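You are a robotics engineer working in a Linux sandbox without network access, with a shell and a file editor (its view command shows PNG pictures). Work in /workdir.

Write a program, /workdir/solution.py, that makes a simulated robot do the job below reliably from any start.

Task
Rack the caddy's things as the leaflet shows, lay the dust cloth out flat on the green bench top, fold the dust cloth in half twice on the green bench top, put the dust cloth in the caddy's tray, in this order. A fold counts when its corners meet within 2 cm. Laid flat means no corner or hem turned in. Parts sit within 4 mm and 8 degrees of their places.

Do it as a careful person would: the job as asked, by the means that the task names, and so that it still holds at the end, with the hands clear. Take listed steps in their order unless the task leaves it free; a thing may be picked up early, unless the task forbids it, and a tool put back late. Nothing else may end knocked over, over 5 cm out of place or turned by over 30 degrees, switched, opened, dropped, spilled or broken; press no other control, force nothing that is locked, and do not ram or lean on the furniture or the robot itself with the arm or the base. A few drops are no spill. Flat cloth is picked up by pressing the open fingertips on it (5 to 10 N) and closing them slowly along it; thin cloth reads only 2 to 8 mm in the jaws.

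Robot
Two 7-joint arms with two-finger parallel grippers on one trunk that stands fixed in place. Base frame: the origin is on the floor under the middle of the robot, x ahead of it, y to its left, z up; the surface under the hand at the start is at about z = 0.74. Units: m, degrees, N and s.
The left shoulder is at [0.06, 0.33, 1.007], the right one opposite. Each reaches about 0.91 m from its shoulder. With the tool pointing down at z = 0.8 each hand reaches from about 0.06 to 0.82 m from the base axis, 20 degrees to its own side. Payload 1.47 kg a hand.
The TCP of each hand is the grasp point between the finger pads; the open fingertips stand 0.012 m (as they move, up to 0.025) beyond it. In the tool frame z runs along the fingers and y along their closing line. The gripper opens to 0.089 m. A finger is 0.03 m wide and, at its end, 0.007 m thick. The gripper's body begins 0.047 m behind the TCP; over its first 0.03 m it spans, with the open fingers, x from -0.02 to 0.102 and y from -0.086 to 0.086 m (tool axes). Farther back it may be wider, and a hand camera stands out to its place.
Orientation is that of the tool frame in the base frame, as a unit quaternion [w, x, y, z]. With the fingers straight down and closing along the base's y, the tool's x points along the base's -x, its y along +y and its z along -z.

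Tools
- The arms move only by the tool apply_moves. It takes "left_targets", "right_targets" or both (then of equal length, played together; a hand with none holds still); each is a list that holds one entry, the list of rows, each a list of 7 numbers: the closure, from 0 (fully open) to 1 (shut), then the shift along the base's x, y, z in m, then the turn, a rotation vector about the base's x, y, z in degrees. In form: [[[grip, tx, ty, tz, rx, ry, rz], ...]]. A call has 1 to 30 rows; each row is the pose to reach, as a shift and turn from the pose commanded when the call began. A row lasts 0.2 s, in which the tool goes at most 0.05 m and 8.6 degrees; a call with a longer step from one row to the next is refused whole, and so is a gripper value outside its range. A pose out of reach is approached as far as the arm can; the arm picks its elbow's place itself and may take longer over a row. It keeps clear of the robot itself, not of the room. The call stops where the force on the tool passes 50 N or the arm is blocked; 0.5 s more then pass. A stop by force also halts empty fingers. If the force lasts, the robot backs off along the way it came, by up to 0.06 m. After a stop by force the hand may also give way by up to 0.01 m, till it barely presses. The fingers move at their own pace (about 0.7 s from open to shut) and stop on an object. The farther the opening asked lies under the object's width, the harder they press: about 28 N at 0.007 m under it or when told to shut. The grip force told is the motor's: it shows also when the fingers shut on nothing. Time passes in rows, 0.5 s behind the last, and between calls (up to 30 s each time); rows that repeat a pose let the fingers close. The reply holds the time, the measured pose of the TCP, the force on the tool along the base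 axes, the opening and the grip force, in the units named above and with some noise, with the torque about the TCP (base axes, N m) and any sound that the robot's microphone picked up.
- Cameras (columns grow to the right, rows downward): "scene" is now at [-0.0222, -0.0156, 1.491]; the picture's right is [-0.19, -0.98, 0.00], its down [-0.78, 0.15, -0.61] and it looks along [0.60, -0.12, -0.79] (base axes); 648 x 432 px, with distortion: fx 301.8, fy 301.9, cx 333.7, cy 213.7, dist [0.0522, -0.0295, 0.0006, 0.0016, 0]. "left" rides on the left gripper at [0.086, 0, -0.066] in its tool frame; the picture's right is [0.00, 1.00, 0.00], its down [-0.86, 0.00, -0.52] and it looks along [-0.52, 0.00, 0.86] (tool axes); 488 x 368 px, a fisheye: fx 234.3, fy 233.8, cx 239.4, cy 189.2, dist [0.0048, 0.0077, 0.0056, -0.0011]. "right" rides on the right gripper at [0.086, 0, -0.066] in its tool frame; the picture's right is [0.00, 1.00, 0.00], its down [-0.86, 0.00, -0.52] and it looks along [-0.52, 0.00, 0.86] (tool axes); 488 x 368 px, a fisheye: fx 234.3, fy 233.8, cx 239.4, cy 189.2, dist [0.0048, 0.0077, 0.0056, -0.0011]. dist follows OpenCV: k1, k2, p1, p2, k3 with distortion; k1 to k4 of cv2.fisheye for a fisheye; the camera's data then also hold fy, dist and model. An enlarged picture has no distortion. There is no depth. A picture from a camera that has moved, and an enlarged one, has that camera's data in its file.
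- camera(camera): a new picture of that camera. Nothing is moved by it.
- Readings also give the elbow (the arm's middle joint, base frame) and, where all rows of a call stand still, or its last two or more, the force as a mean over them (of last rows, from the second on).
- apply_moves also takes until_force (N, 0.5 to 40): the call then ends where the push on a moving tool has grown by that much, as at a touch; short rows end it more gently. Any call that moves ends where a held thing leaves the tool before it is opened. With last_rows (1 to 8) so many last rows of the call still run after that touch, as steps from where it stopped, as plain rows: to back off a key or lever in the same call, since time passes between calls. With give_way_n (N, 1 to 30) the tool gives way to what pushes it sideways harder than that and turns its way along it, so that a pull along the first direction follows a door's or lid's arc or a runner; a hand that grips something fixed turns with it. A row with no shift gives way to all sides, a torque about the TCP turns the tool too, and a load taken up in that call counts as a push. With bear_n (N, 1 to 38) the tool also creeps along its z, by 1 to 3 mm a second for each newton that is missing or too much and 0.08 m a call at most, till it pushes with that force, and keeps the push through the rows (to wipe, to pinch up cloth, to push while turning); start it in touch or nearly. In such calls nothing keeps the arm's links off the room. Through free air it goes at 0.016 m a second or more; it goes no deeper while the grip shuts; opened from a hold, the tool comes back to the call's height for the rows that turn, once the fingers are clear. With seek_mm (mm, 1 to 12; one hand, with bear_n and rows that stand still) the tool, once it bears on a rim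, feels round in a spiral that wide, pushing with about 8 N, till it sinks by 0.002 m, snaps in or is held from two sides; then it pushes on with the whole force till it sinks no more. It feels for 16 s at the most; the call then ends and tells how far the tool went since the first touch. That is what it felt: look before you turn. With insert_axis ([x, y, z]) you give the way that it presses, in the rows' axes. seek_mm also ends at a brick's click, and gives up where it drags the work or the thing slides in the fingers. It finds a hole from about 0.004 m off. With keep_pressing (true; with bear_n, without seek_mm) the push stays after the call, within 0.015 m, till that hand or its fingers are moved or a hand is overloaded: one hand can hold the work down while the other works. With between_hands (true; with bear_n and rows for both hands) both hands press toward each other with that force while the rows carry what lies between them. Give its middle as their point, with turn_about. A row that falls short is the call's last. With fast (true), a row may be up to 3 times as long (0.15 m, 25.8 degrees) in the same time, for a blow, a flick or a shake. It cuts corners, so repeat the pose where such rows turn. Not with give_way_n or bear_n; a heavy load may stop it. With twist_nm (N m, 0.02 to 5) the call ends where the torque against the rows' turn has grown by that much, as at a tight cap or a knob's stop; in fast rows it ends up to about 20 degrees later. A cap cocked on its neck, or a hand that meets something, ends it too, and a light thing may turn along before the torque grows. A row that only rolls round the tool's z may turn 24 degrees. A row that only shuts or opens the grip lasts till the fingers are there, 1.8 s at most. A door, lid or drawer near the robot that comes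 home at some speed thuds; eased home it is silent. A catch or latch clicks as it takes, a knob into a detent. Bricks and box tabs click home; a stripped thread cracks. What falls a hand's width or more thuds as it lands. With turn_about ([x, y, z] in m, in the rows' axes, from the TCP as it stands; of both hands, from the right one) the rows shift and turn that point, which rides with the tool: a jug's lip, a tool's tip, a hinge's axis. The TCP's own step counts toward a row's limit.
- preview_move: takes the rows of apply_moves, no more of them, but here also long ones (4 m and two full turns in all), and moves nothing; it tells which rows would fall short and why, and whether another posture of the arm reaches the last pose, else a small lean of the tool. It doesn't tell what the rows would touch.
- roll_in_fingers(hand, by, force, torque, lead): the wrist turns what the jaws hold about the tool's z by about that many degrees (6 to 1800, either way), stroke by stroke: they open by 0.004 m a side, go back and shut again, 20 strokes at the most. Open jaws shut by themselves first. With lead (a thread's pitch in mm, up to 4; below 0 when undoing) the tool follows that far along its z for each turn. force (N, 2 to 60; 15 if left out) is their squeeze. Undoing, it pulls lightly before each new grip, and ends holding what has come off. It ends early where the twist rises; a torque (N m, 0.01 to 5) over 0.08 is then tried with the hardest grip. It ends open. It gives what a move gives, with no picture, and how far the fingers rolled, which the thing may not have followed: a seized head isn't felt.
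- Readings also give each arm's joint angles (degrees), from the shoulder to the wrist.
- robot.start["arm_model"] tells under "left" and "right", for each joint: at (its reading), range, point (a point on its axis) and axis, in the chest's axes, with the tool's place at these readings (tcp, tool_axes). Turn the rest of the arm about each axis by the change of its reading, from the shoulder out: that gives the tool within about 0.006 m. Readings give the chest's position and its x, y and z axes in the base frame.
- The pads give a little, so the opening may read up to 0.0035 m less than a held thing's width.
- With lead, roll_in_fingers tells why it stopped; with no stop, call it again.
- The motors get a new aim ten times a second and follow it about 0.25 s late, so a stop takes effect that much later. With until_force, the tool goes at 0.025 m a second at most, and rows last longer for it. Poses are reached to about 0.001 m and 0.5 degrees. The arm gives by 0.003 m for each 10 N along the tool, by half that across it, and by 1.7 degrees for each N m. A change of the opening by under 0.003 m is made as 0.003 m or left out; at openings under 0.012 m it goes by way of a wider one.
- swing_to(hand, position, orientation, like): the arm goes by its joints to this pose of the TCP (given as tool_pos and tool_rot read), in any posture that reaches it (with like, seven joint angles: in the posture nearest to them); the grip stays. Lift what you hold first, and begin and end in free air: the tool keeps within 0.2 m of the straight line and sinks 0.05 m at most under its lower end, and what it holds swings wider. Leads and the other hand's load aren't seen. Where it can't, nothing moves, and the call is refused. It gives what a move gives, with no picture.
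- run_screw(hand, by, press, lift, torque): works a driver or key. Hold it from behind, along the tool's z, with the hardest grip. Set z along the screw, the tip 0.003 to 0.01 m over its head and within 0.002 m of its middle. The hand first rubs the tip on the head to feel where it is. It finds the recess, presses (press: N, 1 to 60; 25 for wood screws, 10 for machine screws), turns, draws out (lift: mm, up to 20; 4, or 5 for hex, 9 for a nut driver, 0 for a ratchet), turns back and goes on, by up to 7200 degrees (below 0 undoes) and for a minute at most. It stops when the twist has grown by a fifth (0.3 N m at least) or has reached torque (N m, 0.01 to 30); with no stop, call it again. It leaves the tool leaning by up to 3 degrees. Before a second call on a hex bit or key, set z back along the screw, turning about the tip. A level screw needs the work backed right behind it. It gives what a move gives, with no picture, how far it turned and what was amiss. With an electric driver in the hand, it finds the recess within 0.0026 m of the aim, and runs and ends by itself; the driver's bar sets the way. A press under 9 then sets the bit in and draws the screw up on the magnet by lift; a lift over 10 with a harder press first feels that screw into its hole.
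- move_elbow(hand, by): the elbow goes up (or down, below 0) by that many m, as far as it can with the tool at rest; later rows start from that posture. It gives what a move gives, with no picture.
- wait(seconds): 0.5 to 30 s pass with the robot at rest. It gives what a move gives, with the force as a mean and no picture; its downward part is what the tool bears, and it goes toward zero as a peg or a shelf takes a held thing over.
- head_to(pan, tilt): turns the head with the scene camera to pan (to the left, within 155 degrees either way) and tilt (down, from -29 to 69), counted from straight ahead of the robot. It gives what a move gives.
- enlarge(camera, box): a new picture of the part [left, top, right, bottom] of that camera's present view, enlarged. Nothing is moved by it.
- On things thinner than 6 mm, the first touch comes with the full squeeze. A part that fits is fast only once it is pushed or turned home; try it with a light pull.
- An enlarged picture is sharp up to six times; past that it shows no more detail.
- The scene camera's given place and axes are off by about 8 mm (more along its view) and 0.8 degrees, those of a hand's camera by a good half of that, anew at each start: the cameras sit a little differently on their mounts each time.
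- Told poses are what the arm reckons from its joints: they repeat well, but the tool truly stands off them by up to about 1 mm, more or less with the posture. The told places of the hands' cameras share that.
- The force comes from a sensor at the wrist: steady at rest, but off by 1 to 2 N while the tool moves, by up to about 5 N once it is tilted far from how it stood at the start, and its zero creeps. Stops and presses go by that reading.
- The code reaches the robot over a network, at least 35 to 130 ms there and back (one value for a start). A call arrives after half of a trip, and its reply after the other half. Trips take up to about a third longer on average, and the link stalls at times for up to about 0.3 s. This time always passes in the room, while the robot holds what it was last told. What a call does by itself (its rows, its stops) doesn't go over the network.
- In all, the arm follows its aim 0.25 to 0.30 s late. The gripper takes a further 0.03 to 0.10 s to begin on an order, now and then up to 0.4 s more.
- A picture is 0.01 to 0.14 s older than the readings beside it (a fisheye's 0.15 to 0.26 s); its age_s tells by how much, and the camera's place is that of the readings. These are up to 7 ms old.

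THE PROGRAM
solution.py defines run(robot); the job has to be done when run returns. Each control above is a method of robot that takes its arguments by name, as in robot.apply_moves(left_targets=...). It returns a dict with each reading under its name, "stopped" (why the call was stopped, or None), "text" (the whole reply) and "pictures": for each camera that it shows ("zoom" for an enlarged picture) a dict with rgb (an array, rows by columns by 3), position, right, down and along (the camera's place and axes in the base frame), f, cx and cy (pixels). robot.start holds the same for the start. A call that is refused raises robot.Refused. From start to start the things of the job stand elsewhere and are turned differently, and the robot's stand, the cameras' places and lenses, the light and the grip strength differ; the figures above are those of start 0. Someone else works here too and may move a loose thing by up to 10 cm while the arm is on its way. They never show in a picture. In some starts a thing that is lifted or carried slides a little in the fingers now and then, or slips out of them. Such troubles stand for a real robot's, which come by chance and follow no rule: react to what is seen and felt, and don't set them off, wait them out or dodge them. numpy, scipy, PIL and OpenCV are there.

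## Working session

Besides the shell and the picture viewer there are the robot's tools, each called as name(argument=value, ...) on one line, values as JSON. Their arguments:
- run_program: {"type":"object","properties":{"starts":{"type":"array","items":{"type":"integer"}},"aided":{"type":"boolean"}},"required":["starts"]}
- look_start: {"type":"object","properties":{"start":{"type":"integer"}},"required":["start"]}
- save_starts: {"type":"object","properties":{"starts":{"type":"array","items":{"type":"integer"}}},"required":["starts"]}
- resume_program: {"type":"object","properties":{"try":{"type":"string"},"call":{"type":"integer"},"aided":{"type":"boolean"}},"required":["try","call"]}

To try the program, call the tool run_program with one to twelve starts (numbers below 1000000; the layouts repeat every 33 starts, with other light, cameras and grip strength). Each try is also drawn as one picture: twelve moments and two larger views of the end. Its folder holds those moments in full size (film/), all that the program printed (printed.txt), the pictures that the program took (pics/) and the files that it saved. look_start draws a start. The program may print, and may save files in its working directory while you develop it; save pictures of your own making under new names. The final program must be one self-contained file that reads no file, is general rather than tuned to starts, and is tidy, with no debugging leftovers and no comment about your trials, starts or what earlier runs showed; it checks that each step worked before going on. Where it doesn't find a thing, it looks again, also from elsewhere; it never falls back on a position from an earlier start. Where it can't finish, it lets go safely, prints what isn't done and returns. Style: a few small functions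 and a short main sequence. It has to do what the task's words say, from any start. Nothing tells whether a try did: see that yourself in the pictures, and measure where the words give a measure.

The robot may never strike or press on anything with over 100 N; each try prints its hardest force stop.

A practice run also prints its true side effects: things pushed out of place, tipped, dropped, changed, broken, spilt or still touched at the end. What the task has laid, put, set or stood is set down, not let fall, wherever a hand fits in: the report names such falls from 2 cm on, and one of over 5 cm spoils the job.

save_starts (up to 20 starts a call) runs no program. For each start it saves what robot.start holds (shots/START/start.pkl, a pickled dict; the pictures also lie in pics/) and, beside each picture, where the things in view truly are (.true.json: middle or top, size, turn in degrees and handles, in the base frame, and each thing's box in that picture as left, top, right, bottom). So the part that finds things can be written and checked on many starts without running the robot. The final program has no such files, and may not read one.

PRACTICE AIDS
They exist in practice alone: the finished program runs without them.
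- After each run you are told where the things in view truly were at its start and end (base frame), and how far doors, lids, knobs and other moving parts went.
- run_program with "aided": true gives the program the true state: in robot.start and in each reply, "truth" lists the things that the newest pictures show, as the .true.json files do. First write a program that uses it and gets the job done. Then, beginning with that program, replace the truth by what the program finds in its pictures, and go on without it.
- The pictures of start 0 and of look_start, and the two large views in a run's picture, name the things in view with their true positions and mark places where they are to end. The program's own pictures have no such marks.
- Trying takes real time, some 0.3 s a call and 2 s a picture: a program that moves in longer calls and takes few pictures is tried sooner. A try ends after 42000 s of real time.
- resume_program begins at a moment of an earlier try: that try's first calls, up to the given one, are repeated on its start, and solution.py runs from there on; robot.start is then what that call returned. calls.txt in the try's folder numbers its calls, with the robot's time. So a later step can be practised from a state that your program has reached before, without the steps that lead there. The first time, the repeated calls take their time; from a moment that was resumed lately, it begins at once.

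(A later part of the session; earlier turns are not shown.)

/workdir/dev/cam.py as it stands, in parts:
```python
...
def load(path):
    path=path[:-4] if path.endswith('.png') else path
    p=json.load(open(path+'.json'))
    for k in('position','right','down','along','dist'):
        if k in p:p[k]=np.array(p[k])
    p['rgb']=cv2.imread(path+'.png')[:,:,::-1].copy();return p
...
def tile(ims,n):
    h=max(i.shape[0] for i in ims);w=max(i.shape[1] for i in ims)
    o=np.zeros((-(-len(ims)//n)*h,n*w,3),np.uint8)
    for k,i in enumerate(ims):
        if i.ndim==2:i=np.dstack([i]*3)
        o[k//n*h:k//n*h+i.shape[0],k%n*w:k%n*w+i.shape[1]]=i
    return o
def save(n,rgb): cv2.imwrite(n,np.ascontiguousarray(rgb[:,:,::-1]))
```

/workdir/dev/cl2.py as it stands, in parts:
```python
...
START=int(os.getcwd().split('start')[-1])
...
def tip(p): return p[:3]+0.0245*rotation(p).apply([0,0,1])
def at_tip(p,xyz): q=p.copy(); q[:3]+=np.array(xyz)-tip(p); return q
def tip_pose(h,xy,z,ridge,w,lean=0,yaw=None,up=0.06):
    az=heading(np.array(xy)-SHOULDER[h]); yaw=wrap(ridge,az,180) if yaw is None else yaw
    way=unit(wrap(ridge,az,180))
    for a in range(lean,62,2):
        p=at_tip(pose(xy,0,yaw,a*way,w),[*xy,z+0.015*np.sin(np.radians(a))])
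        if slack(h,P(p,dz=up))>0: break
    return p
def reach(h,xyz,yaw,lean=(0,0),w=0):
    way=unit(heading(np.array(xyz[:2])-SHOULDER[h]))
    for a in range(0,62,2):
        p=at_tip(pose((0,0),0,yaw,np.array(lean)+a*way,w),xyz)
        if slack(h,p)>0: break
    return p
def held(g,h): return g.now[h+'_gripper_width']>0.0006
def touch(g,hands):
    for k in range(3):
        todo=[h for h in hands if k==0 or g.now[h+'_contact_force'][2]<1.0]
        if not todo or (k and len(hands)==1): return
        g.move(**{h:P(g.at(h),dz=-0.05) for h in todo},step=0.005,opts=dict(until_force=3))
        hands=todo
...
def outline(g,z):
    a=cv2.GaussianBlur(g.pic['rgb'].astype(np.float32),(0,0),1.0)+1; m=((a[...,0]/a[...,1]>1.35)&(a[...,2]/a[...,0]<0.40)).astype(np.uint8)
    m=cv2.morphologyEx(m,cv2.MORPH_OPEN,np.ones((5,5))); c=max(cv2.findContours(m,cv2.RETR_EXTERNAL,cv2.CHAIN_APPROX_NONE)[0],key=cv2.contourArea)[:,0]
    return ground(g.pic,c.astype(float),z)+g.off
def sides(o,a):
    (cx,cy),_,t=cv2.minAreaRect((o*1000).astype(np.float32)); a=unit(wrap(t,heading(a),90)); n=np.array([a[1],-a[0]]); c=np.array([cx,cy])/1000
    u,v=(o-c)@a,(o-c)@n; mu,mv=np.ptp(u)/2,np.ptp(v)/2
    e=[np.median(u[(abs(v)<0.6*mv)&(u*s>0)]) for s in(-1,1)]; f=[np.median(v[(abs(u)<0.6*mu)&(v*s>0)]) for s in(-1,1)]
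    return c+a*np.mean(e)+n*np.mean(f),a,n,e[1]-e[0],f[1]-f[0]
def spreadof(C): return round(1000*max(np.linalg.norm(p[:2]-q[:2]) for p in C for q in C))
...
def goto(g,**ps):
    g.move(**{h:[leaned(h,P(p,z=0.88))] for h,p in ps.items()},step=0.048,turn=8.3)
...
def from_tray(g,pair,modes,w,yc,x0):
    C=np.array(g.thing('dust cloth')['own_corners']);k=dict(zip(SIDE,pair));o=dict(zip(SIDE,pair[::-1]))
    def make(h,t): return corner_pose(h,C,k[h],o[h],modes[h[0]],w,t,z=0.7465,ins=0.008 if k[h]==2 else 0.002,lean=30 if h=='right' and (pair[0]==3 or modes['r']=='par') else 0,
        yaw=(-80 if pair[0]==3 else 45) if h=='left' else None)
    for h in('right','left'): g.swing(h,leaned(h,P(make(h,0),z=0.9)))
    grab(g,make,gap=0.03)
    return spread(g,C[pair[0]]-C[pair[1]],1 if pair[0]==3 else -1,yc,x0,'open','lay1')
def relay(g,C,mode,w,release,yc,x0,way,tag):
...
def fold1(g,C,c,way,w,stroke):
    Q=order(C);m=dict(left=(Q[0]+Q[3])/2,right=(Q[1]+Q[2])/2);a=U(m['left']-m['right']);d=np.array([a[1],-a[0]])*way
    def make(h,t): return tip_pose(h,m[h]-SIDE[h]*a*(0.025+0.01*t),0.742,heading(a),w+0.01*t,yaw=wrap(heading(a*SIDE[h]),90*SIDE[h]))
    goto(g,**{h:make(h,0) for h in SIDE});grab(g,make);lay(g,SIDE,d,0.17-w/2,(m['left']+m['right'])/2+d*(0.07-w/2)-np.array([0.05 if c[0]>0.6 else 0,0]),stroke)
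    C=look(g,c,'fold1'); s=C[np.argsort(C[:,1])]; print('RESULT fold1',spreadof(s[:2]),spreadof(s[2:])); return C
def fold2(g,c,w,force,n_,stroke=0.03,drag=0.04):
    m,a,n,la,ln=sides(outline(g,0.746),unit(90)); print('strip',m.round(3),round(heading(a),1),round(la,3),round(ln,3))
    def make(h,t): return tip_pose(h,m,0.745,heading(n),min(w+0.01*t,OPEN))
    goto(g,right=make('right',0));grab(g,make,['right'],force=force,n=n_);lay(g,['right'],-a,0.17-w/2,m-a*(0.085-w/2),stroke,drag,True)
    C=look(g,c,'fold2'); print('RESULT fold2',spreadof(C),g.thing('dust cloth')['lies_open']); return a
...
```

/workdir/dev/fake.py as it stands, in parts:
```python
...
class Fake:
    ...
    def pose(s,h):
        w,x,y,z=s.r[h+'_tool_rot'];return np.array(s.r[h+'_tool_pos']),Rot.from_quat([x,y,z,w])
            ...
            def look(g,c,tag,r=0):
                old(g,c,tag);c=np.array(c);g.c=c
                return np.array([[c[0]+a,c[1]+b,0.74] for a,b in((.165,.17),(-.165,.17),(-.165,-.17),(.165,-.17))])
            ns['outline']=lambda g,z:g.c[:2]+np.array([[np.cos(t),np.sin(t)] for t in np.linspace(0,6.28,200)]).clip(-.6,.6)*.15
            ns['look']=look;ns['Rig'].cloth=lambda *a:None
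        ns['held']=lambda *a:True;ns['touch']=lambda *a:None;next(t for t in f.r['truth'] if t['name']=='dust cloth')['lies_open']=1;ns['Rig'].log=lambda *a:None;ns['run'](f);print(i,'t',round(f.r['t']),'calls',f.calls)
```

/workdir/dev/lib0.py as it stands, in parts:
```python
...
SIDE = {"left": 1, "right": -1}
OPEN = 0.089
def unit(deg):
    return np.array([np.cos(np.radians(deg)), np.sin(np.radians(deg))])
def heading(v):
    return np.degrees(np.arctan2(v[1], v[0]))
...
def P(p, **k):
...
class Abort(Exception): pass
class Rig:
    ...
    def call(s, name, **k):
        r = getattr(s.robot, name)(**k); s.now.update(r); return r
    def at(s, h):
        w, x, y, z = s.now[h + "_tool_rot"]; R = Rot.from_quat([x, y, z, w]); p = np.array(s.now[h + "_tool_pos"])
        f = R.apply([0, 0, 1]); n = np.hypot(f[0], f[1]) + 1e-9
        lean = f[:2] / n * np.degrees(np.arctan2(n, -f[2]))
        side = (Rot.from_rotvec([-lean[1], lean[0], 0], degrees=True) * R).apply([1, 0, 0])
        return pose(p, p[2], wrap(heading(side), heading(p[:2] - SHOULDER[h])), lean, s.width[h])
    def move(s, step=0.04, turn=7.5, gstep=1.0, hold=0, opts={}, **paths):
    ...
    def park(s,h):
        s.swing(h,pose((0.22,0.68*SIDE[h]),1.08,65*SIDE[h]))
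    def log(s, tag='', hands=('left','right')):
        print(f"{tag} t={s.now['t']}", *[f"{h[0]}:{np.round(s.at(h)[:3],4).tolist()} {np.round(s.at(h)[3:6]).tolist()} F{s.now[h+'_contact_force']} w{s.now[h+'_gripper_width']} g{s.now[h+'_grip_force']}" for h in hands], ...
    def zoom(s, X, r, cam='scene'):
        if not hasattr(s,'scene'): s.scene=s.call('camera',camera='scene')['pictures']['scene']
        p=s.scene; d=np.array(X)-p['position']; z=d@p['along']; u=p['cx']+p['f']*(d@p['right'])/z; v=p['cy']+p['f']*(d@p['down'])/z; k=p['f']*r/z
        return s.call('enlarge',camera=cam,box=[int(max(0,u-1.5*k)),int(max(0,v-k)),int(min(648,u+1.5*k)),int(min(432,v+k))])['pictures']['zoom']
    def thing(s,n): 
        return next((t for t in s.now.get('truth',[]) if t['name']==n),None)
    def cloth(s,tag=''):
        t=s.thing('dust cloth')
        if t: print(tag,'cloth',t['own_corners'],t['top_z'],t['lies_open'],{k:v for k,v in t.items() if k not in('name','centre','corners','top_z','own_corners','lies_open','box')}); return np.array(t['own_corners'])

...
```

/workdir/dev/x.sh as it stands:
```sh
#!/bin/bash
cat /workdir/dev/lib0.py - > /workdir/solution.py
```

View /tmp/a.png

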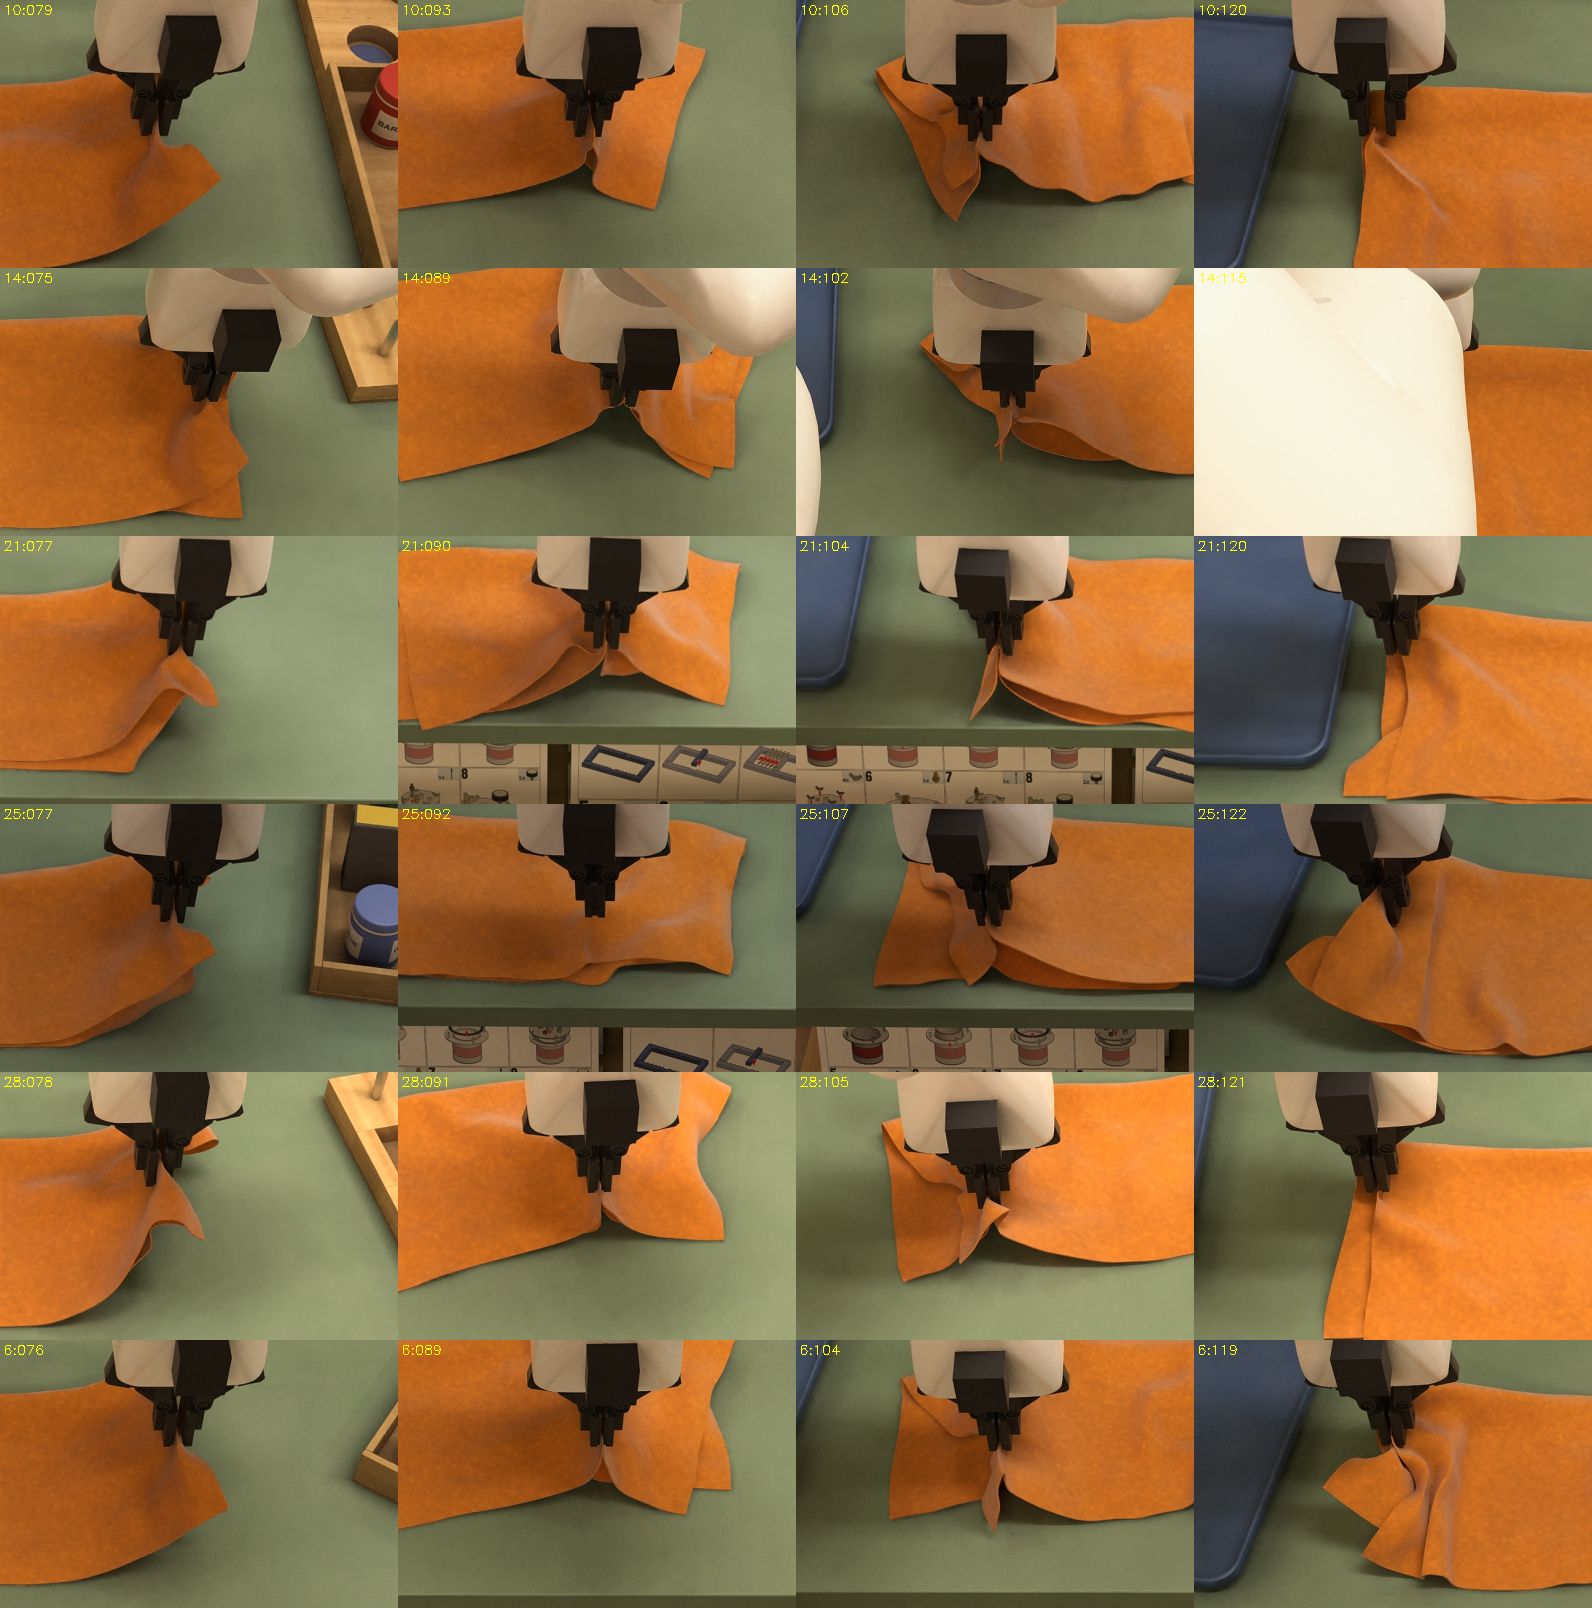

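```bash
cd /workdir; for s in 10 25 6 14 21 28; do echo == $s; grep -A30 '^strip' runs/011_start$s/log.txt | grep -E '^(strip|lift|fold2|packet|carry)' | sed 's/, /,/g; s/ {}//; s/ F\[[^]]*\]//g' | cut -c1-140; done; python3 - <<'E'
import sys,glob; sys.path.insert(0,'/workdir/dev')
from cam import *
ims=[]
for s in('10','25'):
    fs=sorted(glob.glob(f'/workdir/runs/011_start{s}/pics/*zoom.png'))[-5:]
    for k,f in enumerate(fs):
        i=load(f)['rgb'];h,w=i.shape[:2]
        i=i[int(h*.22):int(h*.72),int(w*.25):int(w*.75)] if k%2==0 else i[:,int(w*.17):int(w*.83)]
        ims.append(cv2.resize(i,(390,390)))
save('/tmp/a.png',tile(ims,5))
E
```

```text
== 10
strip [ 0.551 -0.051] 97.1 0.311 0.166
lift t=216.6 r:[0.5509,-0.0514,0.7903] [7.0,-0.0,0.0] w0.004 g26.7 
fold2 cloth [[0.443,0.028,0.741],[0.446,0.026,0.743],[0.454,0.011,0.741],[0.468,0.018,0.743]] 0.769 0.27
packet [ 0.553 -0.038] 97.9 0.167 0.168
lift t=242.2 r:[0.5577,-0.0721,0.7896] [8.0,-0.0,0.0] w0.0116 g24.9 
carry cloth [[0.448,-0.023,0.741],[0.536,0.001,0.752],[0.476,0.007,0.741],[0.484,-0.01,0.743]] 0.779 0.27
== 25
strip [0.602 0.104] 89.8 0.271 0.161
lift t=230.4 r:[0.6019,0.1036,0.778] [-0.0,-0.0,0.0] w0.0036 g27.8 
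fold2 cloth [[0.517,0.187,0.741],[0.514,0.172,0.744],[0.507,0.114,0.741],[0.574,0.139,0.746]] 0.778 0.25
packet [0.602 0.094] 87.6 0.158 0.161
lift t=254.2 r:[0.5996,0.0494,0.786] [-2.0,-0.0,0.0] w0.0079 g17.6 
carry cloth [[0.573,0.185,0.741],[0.578,0.167,0.743],[0.543,0.12,0.762],[0.652,0.173,0.751]] 0.788 0.3
== 6
strip [0.509 0.041] 90.0 0.298 0.172
lift t=207.2 r:[0.5092,0.0413,0.7815] [-0.0,0.0,-0.0] w0.0112 g26.4 
fold2 cloth [[0.534,0.222,0.741],[0.421,0.114,0.761],[0.444,0.117,0.746],[0.532,0.022,0.741]] 0.793 0.3
packet [0.51  0.085] 83.1 0.217 0.151
lift t=230.1 r:[0.4994,0.0122,0.7924] [-7.0,0.0,0.0] w0.0032 g4.6 
carry cloth [[0.515,0.172,0.741],[0.432,0.072,0.743],[0.437,0.09,0.741],[0.534,-0.001,0.741]] 0.8 0.27
== 14
strip [ 0.392 -0.028] 92.3 0.31 0.164
lift t=204.7 r:[0.3921,-0.0294,0.7899] [2.0,-0.0,-0.0] w0.002 g27.8 
fold2 cloth [[0.363,0.107,0.741],[0.305,0.057,0.741],[0.348,0.022,0.768],[0.431,-0.058,0.741]] 0.805 0.26
packet [ 0.396 -0.004] 91.3 0.187 0.155
lift t=227.7 r:[0.3978,-0.074,0.7952] [1.0,-0.0,0.0] w0.0028 g27.9 
carry cloth [[0.495,0.057,0.741],[0.334,0.042,0.741],[0.339,-0.03,0.741],[0.425,-0.066,0.741]] 0.804 0.26
== 21
strip [0.536 0.019] 91.2 0.338 0.163
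lift t=213.7 r:[0.5358,0.0178,0.7865] [1.0,-0.0,-0.0] w0.0023 g28.0 
fold2 cloth [[0.504,0.179,0.741],[0.475,0.091,0.771],[0.504,0.033,0.747],[0.547,0.093,0.741]] 0.802 0.25
packet [0.544 0.046] 59.4 0.17 0.15
lift t=237.5 r:[0.5064,-0.0168,0.788] [-30.0,-0.0,-0.0] w0.002 g28.4 
carry cloth [[0.507,0.162,0.741],[0.533,0.06,0.76],[0.541,-0.029,0.741],[0.525,0.053,0.741]] 0.797 0.23
== 28
strip [0.547 0.029] 97.1 0.326 0.166
lift t=210.5 r:[0.5472,0.0292,0.775] [7.0,-0.0,-0.0] w0.0104 g24.7 
fold2 cloth [[0.554,0.165,0.741],[0.441,0.058,0.741],[0.47,0.04,0.745],[0.563,-0.008,0.741]] 0.804 0.25
packet [0.551 0.046] 126.1 0.148 0.175
lift t=236.1 r:[0.5801,0.0052,0.7792] [36.0,-0.0,-0.0] w0.004 g27.8 
carry cloth [[0.62,0.137,0.745],[0.49,0.025,0.741],[0.587,0.074,0.741],[0.575,0.098,0.741]] 0.778 0.3
```

View /tmp/a.png

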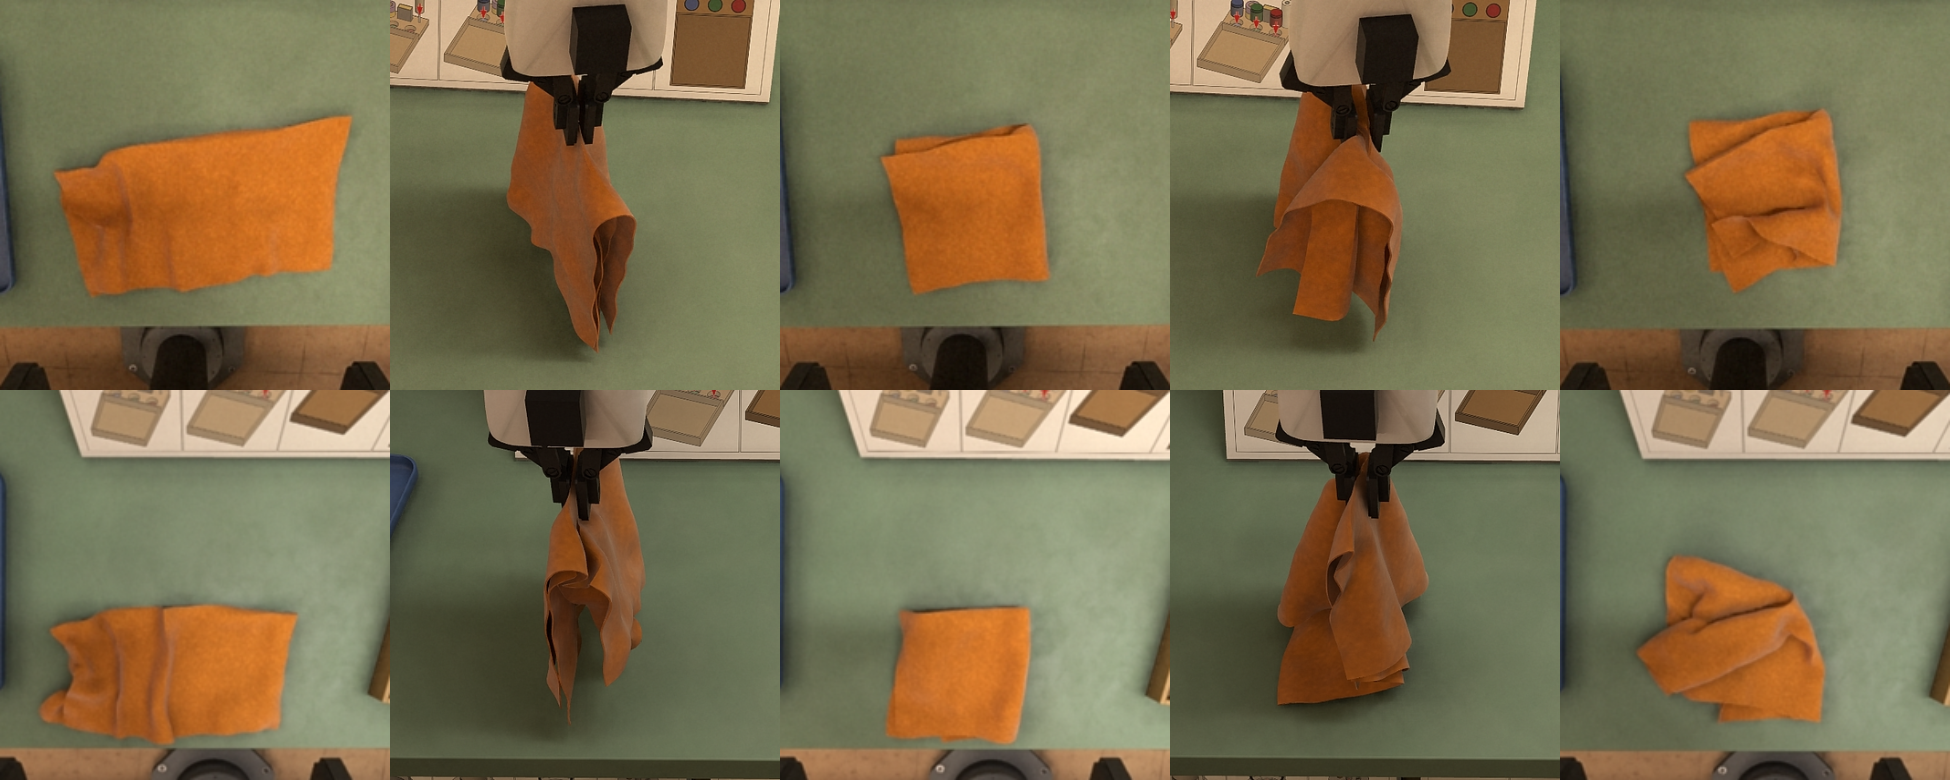

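```bash
cd /workdir
python3 - <<'E'
s=open('dev/cl2.py').read()
s=s.replace("-np.array([0.05 if c[0]>0.6 else 0,0])","")
s=s[:s.index('def fold2(')]
s+='''def tipz(w): return np.interp(w,[0,.02,.035,.05,.07,.089],[.0241,.025,.0245,.0228,.0184,.012])
def unpinch(g,h,w,force=5,fix=0):
    g.move(**{h:g.at(h)},hold=3,opts=dict(bear_n=force)); q=g.at(h)
    g.move(**{h:[P(q,dxy=-fix*w/2*f,w=min(w*f,OPEN)) for f in(0.25,0.5,0.75,1.0)]},opts=dict(bear_n=force)); g.move(**{h:P(g.at(h),dz=0.05)})
def squeeze(g,p,force,n,fix=0):
    h='right'; g.move(right=[P(p,dz=0.04),P(p,dz=0.012)]); touch(g,[h]); g.move(right=g.at(h),hold=3,opts=dict(bear_n=force)); q=g.at(h); w=p[6]
    ws=list(np.linspace(w,0.013,n+1)[1:])+[0]
    g.move(right=[P(q,dxy=fix*(w-v)/2,dz=tipz(v)-tipz(w) if n>3 else 0,w=v) for v in ws],hold=3,opts=dict(bear_n=force)); g.log('shut',[h])
    return g.now['right_gripper_width']
def fold2(g,c,tries,release):
    m,a,n,la,ln=sides(outline(g,0.746),unit(90)); print('strip',m.round(3),round(heading(a),1),round(la,3),round(ln,3))
    goto(g,right=tip_pose('right',m,0.745,heading(n),tries[0][0]))
    for w,force,n_ in tries:
        p=tip_pose('right',m,0.745,heading(n),w); got=squeeze(g,p,force,n_)
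        g.move(right=P(g.at('right'),dz=0.02),step=0.01); print('PINCH2',w,force,n_,got,g.now['right_gripper_width']); g.zoom([*m,0.76],0.11)
        if 0.0031<g.now['right_gripper_width']<0.0075: break
        g.move(right=P(g.at('right'),dz=-0.018),step=0.01); unpinch(g,'right',w)
    else: raise Abort('no two layers')
    lay1(g,-a,0.17-w/2,m-a*(0.01-w/2),release,w/2)
    if release=='stay': return a
    C=look(g,c,'fold2'); print('RESULT fold2',spreadof(C),g.thing('dust cloth')['lies_open']); return a
def lay1(g,d,hang,end,release,ridge,drag=0.04):
    h='right'; p0=g.at(h); t=tip(p0)[:2]; s0=end-d*(hang+drag)
    K=lambda xy,z: reach(h,[*xy,0.74+z],p0[3])
    g.move(right=K(t,hang+0.025),step=0.02,turn=6);g.log('up',[h]); g.zoom([*t,0.83],0.14)
    g.move(right=[K(s0+d*s,z) for s,z in[(0,hang+0.015),(0.04,hang-0.02),(hang+drag-0.03,0.035),(hang+drag,0.012)]],step=0.02,turn=6); g.zoom([*end,0.76],0.09); g.cloth('down')
    if release=='stay':
        g.move(right=P(g.at(h),w=OPEN),hold=4); g.zoom([*end,0.76],0.09); C=g.cloth('stay'); print('RESULT fold2',spreadof(C)); return
    g.move(right=P(g.at(h),w=0.03),hold=1)
    g.move(right=[P(g.at(h),dz=0.008),P(g.at(h),dxy=d*release,dz=0.012),P(g.at(h),dxy=d*release,dz=0.06)],step=0.012); g.zoom([*end,0.76],0.09)
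def nose(N,a,n,tilt,w):
    t=np.radians(tilt); z=np.r_[a*np.sin(t),-np.cos(t)]; y=np.r_[a*np.cos(t),np.sin(t)]; c=np.array(N)+y*w/2-z*tipz(w)
    return pose(c,c[2],heading(n),a*tilt,w)
def carry(g,c,a,kind,**k):
    h='right'
    if kind=='again':
        e=tip(g.at(h))[:2]; g.move(right=[P(g.at(h),dz=-0.008),P(g.at(h),dz=-0.008,w=0.04),P(g.at(h),dz=0.004,w=0)],hold=1); hang=0.14
    else:
        m,a,n,la,ln=sides(outline(g,0.75),a); print('packet',m.round(3),round(heading(a),1),round(la,3),round(ln,3)); e=m-a*la/2; hang=0.15
    if kind=='scoop':
        t=42; z=0.74+0.007*np.sin(np.radians(t))+0.001; w=k['w']; Q=lambda s,dz,w=w: nose([*(e+a*s),z+dz],a,n,t,w)
        g.move(right=[Q(-0.02,0.08),Q(-0.02,0.012)],step=0.045,turn=8); touch(g,[h]); z+=g.at(h)[2]-Q(0,0)[2]+0.0012; print('nose z',z)
        if k.get('pin'):
            p=at_tip(pose((0,0),0,0,-a*15,0),[*(e+a*0.11),0.75]); g.move(left=[P(p,dz=0.08),P(p,dz=0.02)],step=0.045); touch(g,['left'])
        g.move(right=Q(-0.02,0)); g.move(right=Q(k['go'],k.get('rise',0)),step=k['step'],hold=1); g.zoom([*e,0.76],0.07)
        g.move(right=[Q(k['go'],k.get('rise',0)+0.004*f,w*(1-f)) for f in(0.25,0.5,0.7,1)],hold=2); g.zoom([*e,0.76],0.07)
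        if k.get('pin'): g.move(left=[P(g.at('left'),dz=0.05),pose((0.36,0.47),1.0,0,width=0.05)],step=0.048)
    if kind=='wide':
        p=tip_pose(h,e+a*k['at'],0.75,heading(n),OPEN); goto(g,right=p); squeeze(g,p,k['force'],k['n'],a*k['fix']); g.zoom([*e,0.76],0.09); hang=0.17-k['at']-0.04
    print('GRIP',kind,g.now['right_gripper_width'])
    if not held(g,h): raise Abort('no grip')
    if kind=='wide' and k['at']>0.06:
        p=g.at(h); g.move(right=P(p,dz=0.10),step=0.02); g.zoom([*m,0.80],0.12); g.move(right=[P(p,dz=0.05),P(p,dz=0.03,dxy=-a*0.03),P(p,dz=0.004,dxy=-a*0.01)],step=0.01); unpinch(g,h,OPEN)
    else: lay1(g,-a,hang,e,0.03,0)
    C=look(g,c,'carry'); print('RESULT carry',spreadof(C),g.thing('dust cloth')['lies_open']); return a,spreadof(C)
'''
open('dev/cl3.py','w').write(s)
E
cat > /tmp/m.py <<'E'
R=[(0.05,10,2),(0.089,10,8),(0.05,5,2),(0.05,10,2)]
V={6:([(0.089,7,3)]+R,0.05,[('scoop',dict(w=0.05,go=0.022,step=0.004)),('wide',dict(at=0.085,force=7,n=3,fix=0))]),
   10:([(0.089,10,3)]+R,0.0,[('scoop',dict(w=0.05,go=0.022,step=0.004,pin=1)),('scoop',dict(w=0.05,go=0.03,step=0.004,rise=0.008))]),
   14:([(0.089,5,12)]+R,0.05,[('wide',dict(at=0.085,force=10,n=3,fix=0)),('scoop',dict(w=0.05,go=0.022,step=0.004,pin=1))]),
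   21:([(0.089,7,12)]+R,0.0,[('scoop',dict(w=0.06,go=0.028,step=0.049)),('wide',dict(at=0.035,force=7,n=12,fix=1))]),
   19:([(0.085,4,3)]+R,'stay',[('again',{}),('scoop',dict(w=0.06,go=0.028,step=0.049))]),
   28:([(0.089,14,12)]+R,0.05,[('wide',dict(at=0.035,force=7,n=12,fix=1)),('scoop',dict(w=0.05,go=0.035,step=0.004,pin=1))])}
def run(robot):
    if '/runs/' in os.getcwd(): sys.stdout=open('log.txt','w',buffering=1)
    g=Rig(robot); f2,rel,cs=V[START]; g.off=np.zeros(2)
    for h in SIDE: g.park(h)
    g.call('head_to',pan=0,tilt=50); g.scene=g.call('camera',camera='scene')['pictures']['scene']
    x0=g.thing('green bench top')['top'][0]-0.32; yc={6:0.02,10:-0.05,14:-0.04,21:0,19:-0.01,28:0.02}[START]; c=[x0+0.17,yc,0.74]
    try:
        C=from_tray(g,(1,2),dict(l='par',r='par'),0.045,yc,x0); way=1
        for k in range(3):
            C,wy=relay(g,C,'perp',0.05,0.055,yc,x0,way,f'lay{k+2}'); way=-wy
            if g.thing('dust cloth')['lies_open']>0.93: break
        else: return
        g.off=C.mean(0)[:2]-sides(outline(g,0.742),unit(90))[0]; print('off',g.off)
        fold1(g,C,c,1,0.05,0.03)
        a=fold2(g,c,f2,rel)
        for kind,k in cs:
            a,e=carry(g,c,a,kind,**k)
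            if e>60: break
    except Abort as e: print('ABORT',e); g.log('abort'); g.call('camera',camera='scene')
E
cat dev/cl3.py /tmp/m.py | dev/x.sh
sed -i "s/ns\['Rig'\].cloth=lambda \*a:None/ns['Rig'].cloth=lambda *a:np.zeros((4,3));ns['spreadof']=lambda C:5;f.r['right_gripper_width']=0.004/" dev/fake.py
python3 dev/fake.py 6 10 14 21 19 28 | grep -v -E '^(RESULT|packet|strip|off|relay|PROBE|PINCH|GRIP|nose)'
```

```text
6 t 147 calls 90
10 t 158 calls 94
14 t 155 calls 92
21 t 148 calls 91
19 t 138 calls 83
28 t 158 calls 93
```

```bash
cd /workdir && ls dev runs | head -120 && wc -l solution.py && cat dev/lib0.py
```

```text
dev:
cam.py
cl0.py
cl1.py
cl2.py
cl3.py
fake.py
kin.py
lib0.py
logs.sh
maps.py
sheet.py
show.py
x.sh

runs:
003_start0
004_start0
004_start1
004_start10
004_start2
004_start3
004_start4
004_start5
004_start6
004_start7
004_start8
004_start9
005_start10
006_start10
007_start0
007_start18
007_start30
007_start34
007_start35
007_start42
008_start1
008_start10
008_start43
008_start5
008_start6
008_start7
009_start1
009_start10
009_start43
009_start5
009_start6
009_start7
010_start10
010_start14
010_start21
010_start25
010_start28
010_start6
011_start10
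011_start14
011_start21
011_start25
011_start28
011_start6
317 solution.py
import numpy as np
import cv2
from scipy.spatial.transform import Rotation as Rot

SHOULDER = {"left": np.array([0.06, 0.33]), "right": np.array([0.06, -0.33])}
SIDE = {"left": 1, "right": -1}
OPEN = 0.089

def unit(deg):
    return np.array([np.cos(np.radians(deg)), np.sin(np.radians(deg))])
def heading(v):
    return np.degrees(np.arctan2(v[1], v[0]))
def wrap(a, about=0.0, period=360.0):
    return (a - about + period / 2) % period - period / 2 + about
def pose(xy, z, yaw, lean=(0, 0), width=OPEN):
    return np.array([xy[0], xy[1], z, yaw, lean[0], lean[1], width], float)
def rotation(p):
    return Rot.from_rotvec([p[5], -p[4], 0], degrees=True) * Rot.from_euler("xz", [180, p[3]], degrees=True)
def P(p, **k):
    q=np.array(p,float)
    for n,v in k.items():
        if n=='xy': q[:2]=v
        elif n=='dxy': q[:2]+=v
        elif n=='lean': q[4:6]=v
        elif n[0]=='d': q[dict(x=0,y=1,z=2,yaw=3,w=6)[n[1:]]]+=v
        else: q[dict(x=0,y=1,z=2,yaw=3,w=6)[n]]=v
    return q

class Abort(Exception): pass
class Rig:
    def __init__(s, robot):
        s.robot = robot; s.now = dict(robot.start); s.width = {h: s.now[h+'_gripper_width'] if s.now.get(h+'_grip_force',0)<5 else 0 for h in SIDE} if 'left_gripper_width' in s.now else None
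        if s.width is None:
            s.call('wait',seconds=0.5); s.width = {h: s.now[h+'_gripper_width'] if s.now.get(h+'_grip_force',0)<5 else 0 for h in SIDE}
    def call(s, name, **k):
        r = getattr(s.robot, name)(**k); s.now.update(r); return r
    def at(s, h):
        w, x, y, z = s.now[h + "_tool_rot"]; R = Rot.from_quat([x, y, z, w]); p = np.array(s.now[h + "_tool_pos"])
        f = R.apply([0, 0, 1]); n = np.hypot(f[0], f[1]) + 1e-9
        lean = f[:2] / n * np.degrees(np.arctan2(n, -f[2]))
        side = (Rot.from_rotvec([-lean[1], lean[0], 0], degrees=True) * R).apply([1, 0, 0])
        return pose(p, p[2], wrap(heading(side), heading(p[:2] - SHOULDER[h])), lean, s.width[h])
    def move(s, step=0.04, turn=7.5, gstep=1.0, hold=0, opts={}, **paths):
        hands = list(paths); start = np.array([s.at(h) for h in hands])
        keys = np.stack([np.atleast_2d(paths[h]) for h in hands], 1)
        rows = []; a = start
        for b in keys:
            d = b - a
            n = max(1, int(np.ceil(max(np.linalg.norm(d[:, :3], axis=1).max() / step, np.linalg.norm(d[:, 3:6], axis=1).max() / turn, np.abs(d[:,6]).max()/gstep))))
            rows += [a + d * (i + 1) / n for i in range(n)]; a = b
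        rows += [a] * hold
        while rows:
            n = 30 if len(rows)<=30 and np.abs(np.array(rows)[:,:,3]-start[:,3]).max()<160 else 20
            part, rows = rows[:n], rows[n:]
            t = {}
            for k, h in enumerate(hands):
                R0 = rotation(start[k]).inv()
                t[h + "_targets"] = [[[float(np.clip(1 - p[k][6] / OPEN, 0, 1)), *map(float, p[k][:3] - start[k][:3]), *map(float, (rotation(p[k]) * R0).as_rotvec(degrees=True))] for p in part]]
                s.width[h] = part[-1][k][6]
            r = s.call("apply_moves", **t, **opts)
            if r["stopped"]:
                print('stopped:',r['stopped'][:90])
                if 'left the tool' in r['stopped'] and not opts:
                    i=int(r['stopped'].split('row ')[1].split()[0]); rest=np.array((part+rows)[min(i,len(part)-1):])
                    return s.move(step=step*1.02,turn=turn*1.02,**{h:rest[:,k] for k,h in enumerate(hands)})
                if not opts: raise Abort(r['stopped'])
                return r["stopped"]
            start = part[-1]
    def swing(s, h, p):
        x, y, z, w = rotation(p).as_quat(); az = heading(p[:2] - SHOULDER[h])
        like = [-SIDE[h] * az, 10, 0, 100, 0, 70, SIDE[h] * wrap(p[3] - az)]
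        return s.call("swing_to", hand=h, position=[float(v) for v in p[:3]], orientation=[float(v) for v in (w, x, y, z)], like=[float(v) for v in like])
    def park(s,h):
        s.swing(h,pose((0.22,0.68*SIDE[h]),1.08,65*SIDE[h]))
    def log(s, tag='', hands=('left','right')):
        print(f"{tag} t={s.now['t']}", *[f"{h[0]}:{np.round(s.at(h)[:3],4).tolist()} {np.round(s.at(h)[3:6]).tolist()} F{s.now[h+'_contact_force']} w{s.now[h+'_gripper_width']} g{s.now[h+'_grip_force']}" for h in hands], s.now.get('sound',''))
    def zoom(s, X, r, cam='scene'):
        if not hasattr(s,'scene'): s.scene=s.call('camera',camera='scene')['pictures']['scene']
        p=s.scene; d=np.array(X)-p['position']; z=d@p['along']; u=p['cx']+p['f']*(d@p['right'])/z; v=p['cy']+p['f']*(d@p['down'])/z; k=p['f']*r/z
        return s.call('enlarge',camera=cam,box=[int(max(0,u-1.5*k)),int(max(0,v-k)),int(min(648,u+1.5*k)),int(min(432,v+k))])['pictures']['zoom']
    def thing(s,n): 
        return next((t for t in s.now.get('truth',[]) if t['name']==n),None)
    def cloth(s,tag=''):
        t=s.thing('dust cloth')
        if t: print(tag,'cloth',t['own_corners'],t['top_z'],t['lies_open'],{k:v for k,v in t.items() if k not in('name','centre','corners','top_z','own_corners','lies_open','box')}); return np.array(t['own_corners'])

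def slack(h, p):
    """How much farther the wrist could stretch from the shoulder at this pose."""
    axis = rotation(p).apply([0, 0, 1]); d = p[:3] - 0.247 * axis - np.r_[SHOULDER[h], 1.007]
    along = d @ axis
    return 0.635 - np.hypot(along, np.sqrt(d @ d - along ** 2) - 0.076)
def leaned(h, p, way=None):
    way = unit(heading(p[:2] - SHOULDER[h]) if way is None else way)
    for a in range(0, 62, 2):
        q = P(p, lean=p[4:6] + a * way)
        if slack(h, q) > 0: break
    return q
```

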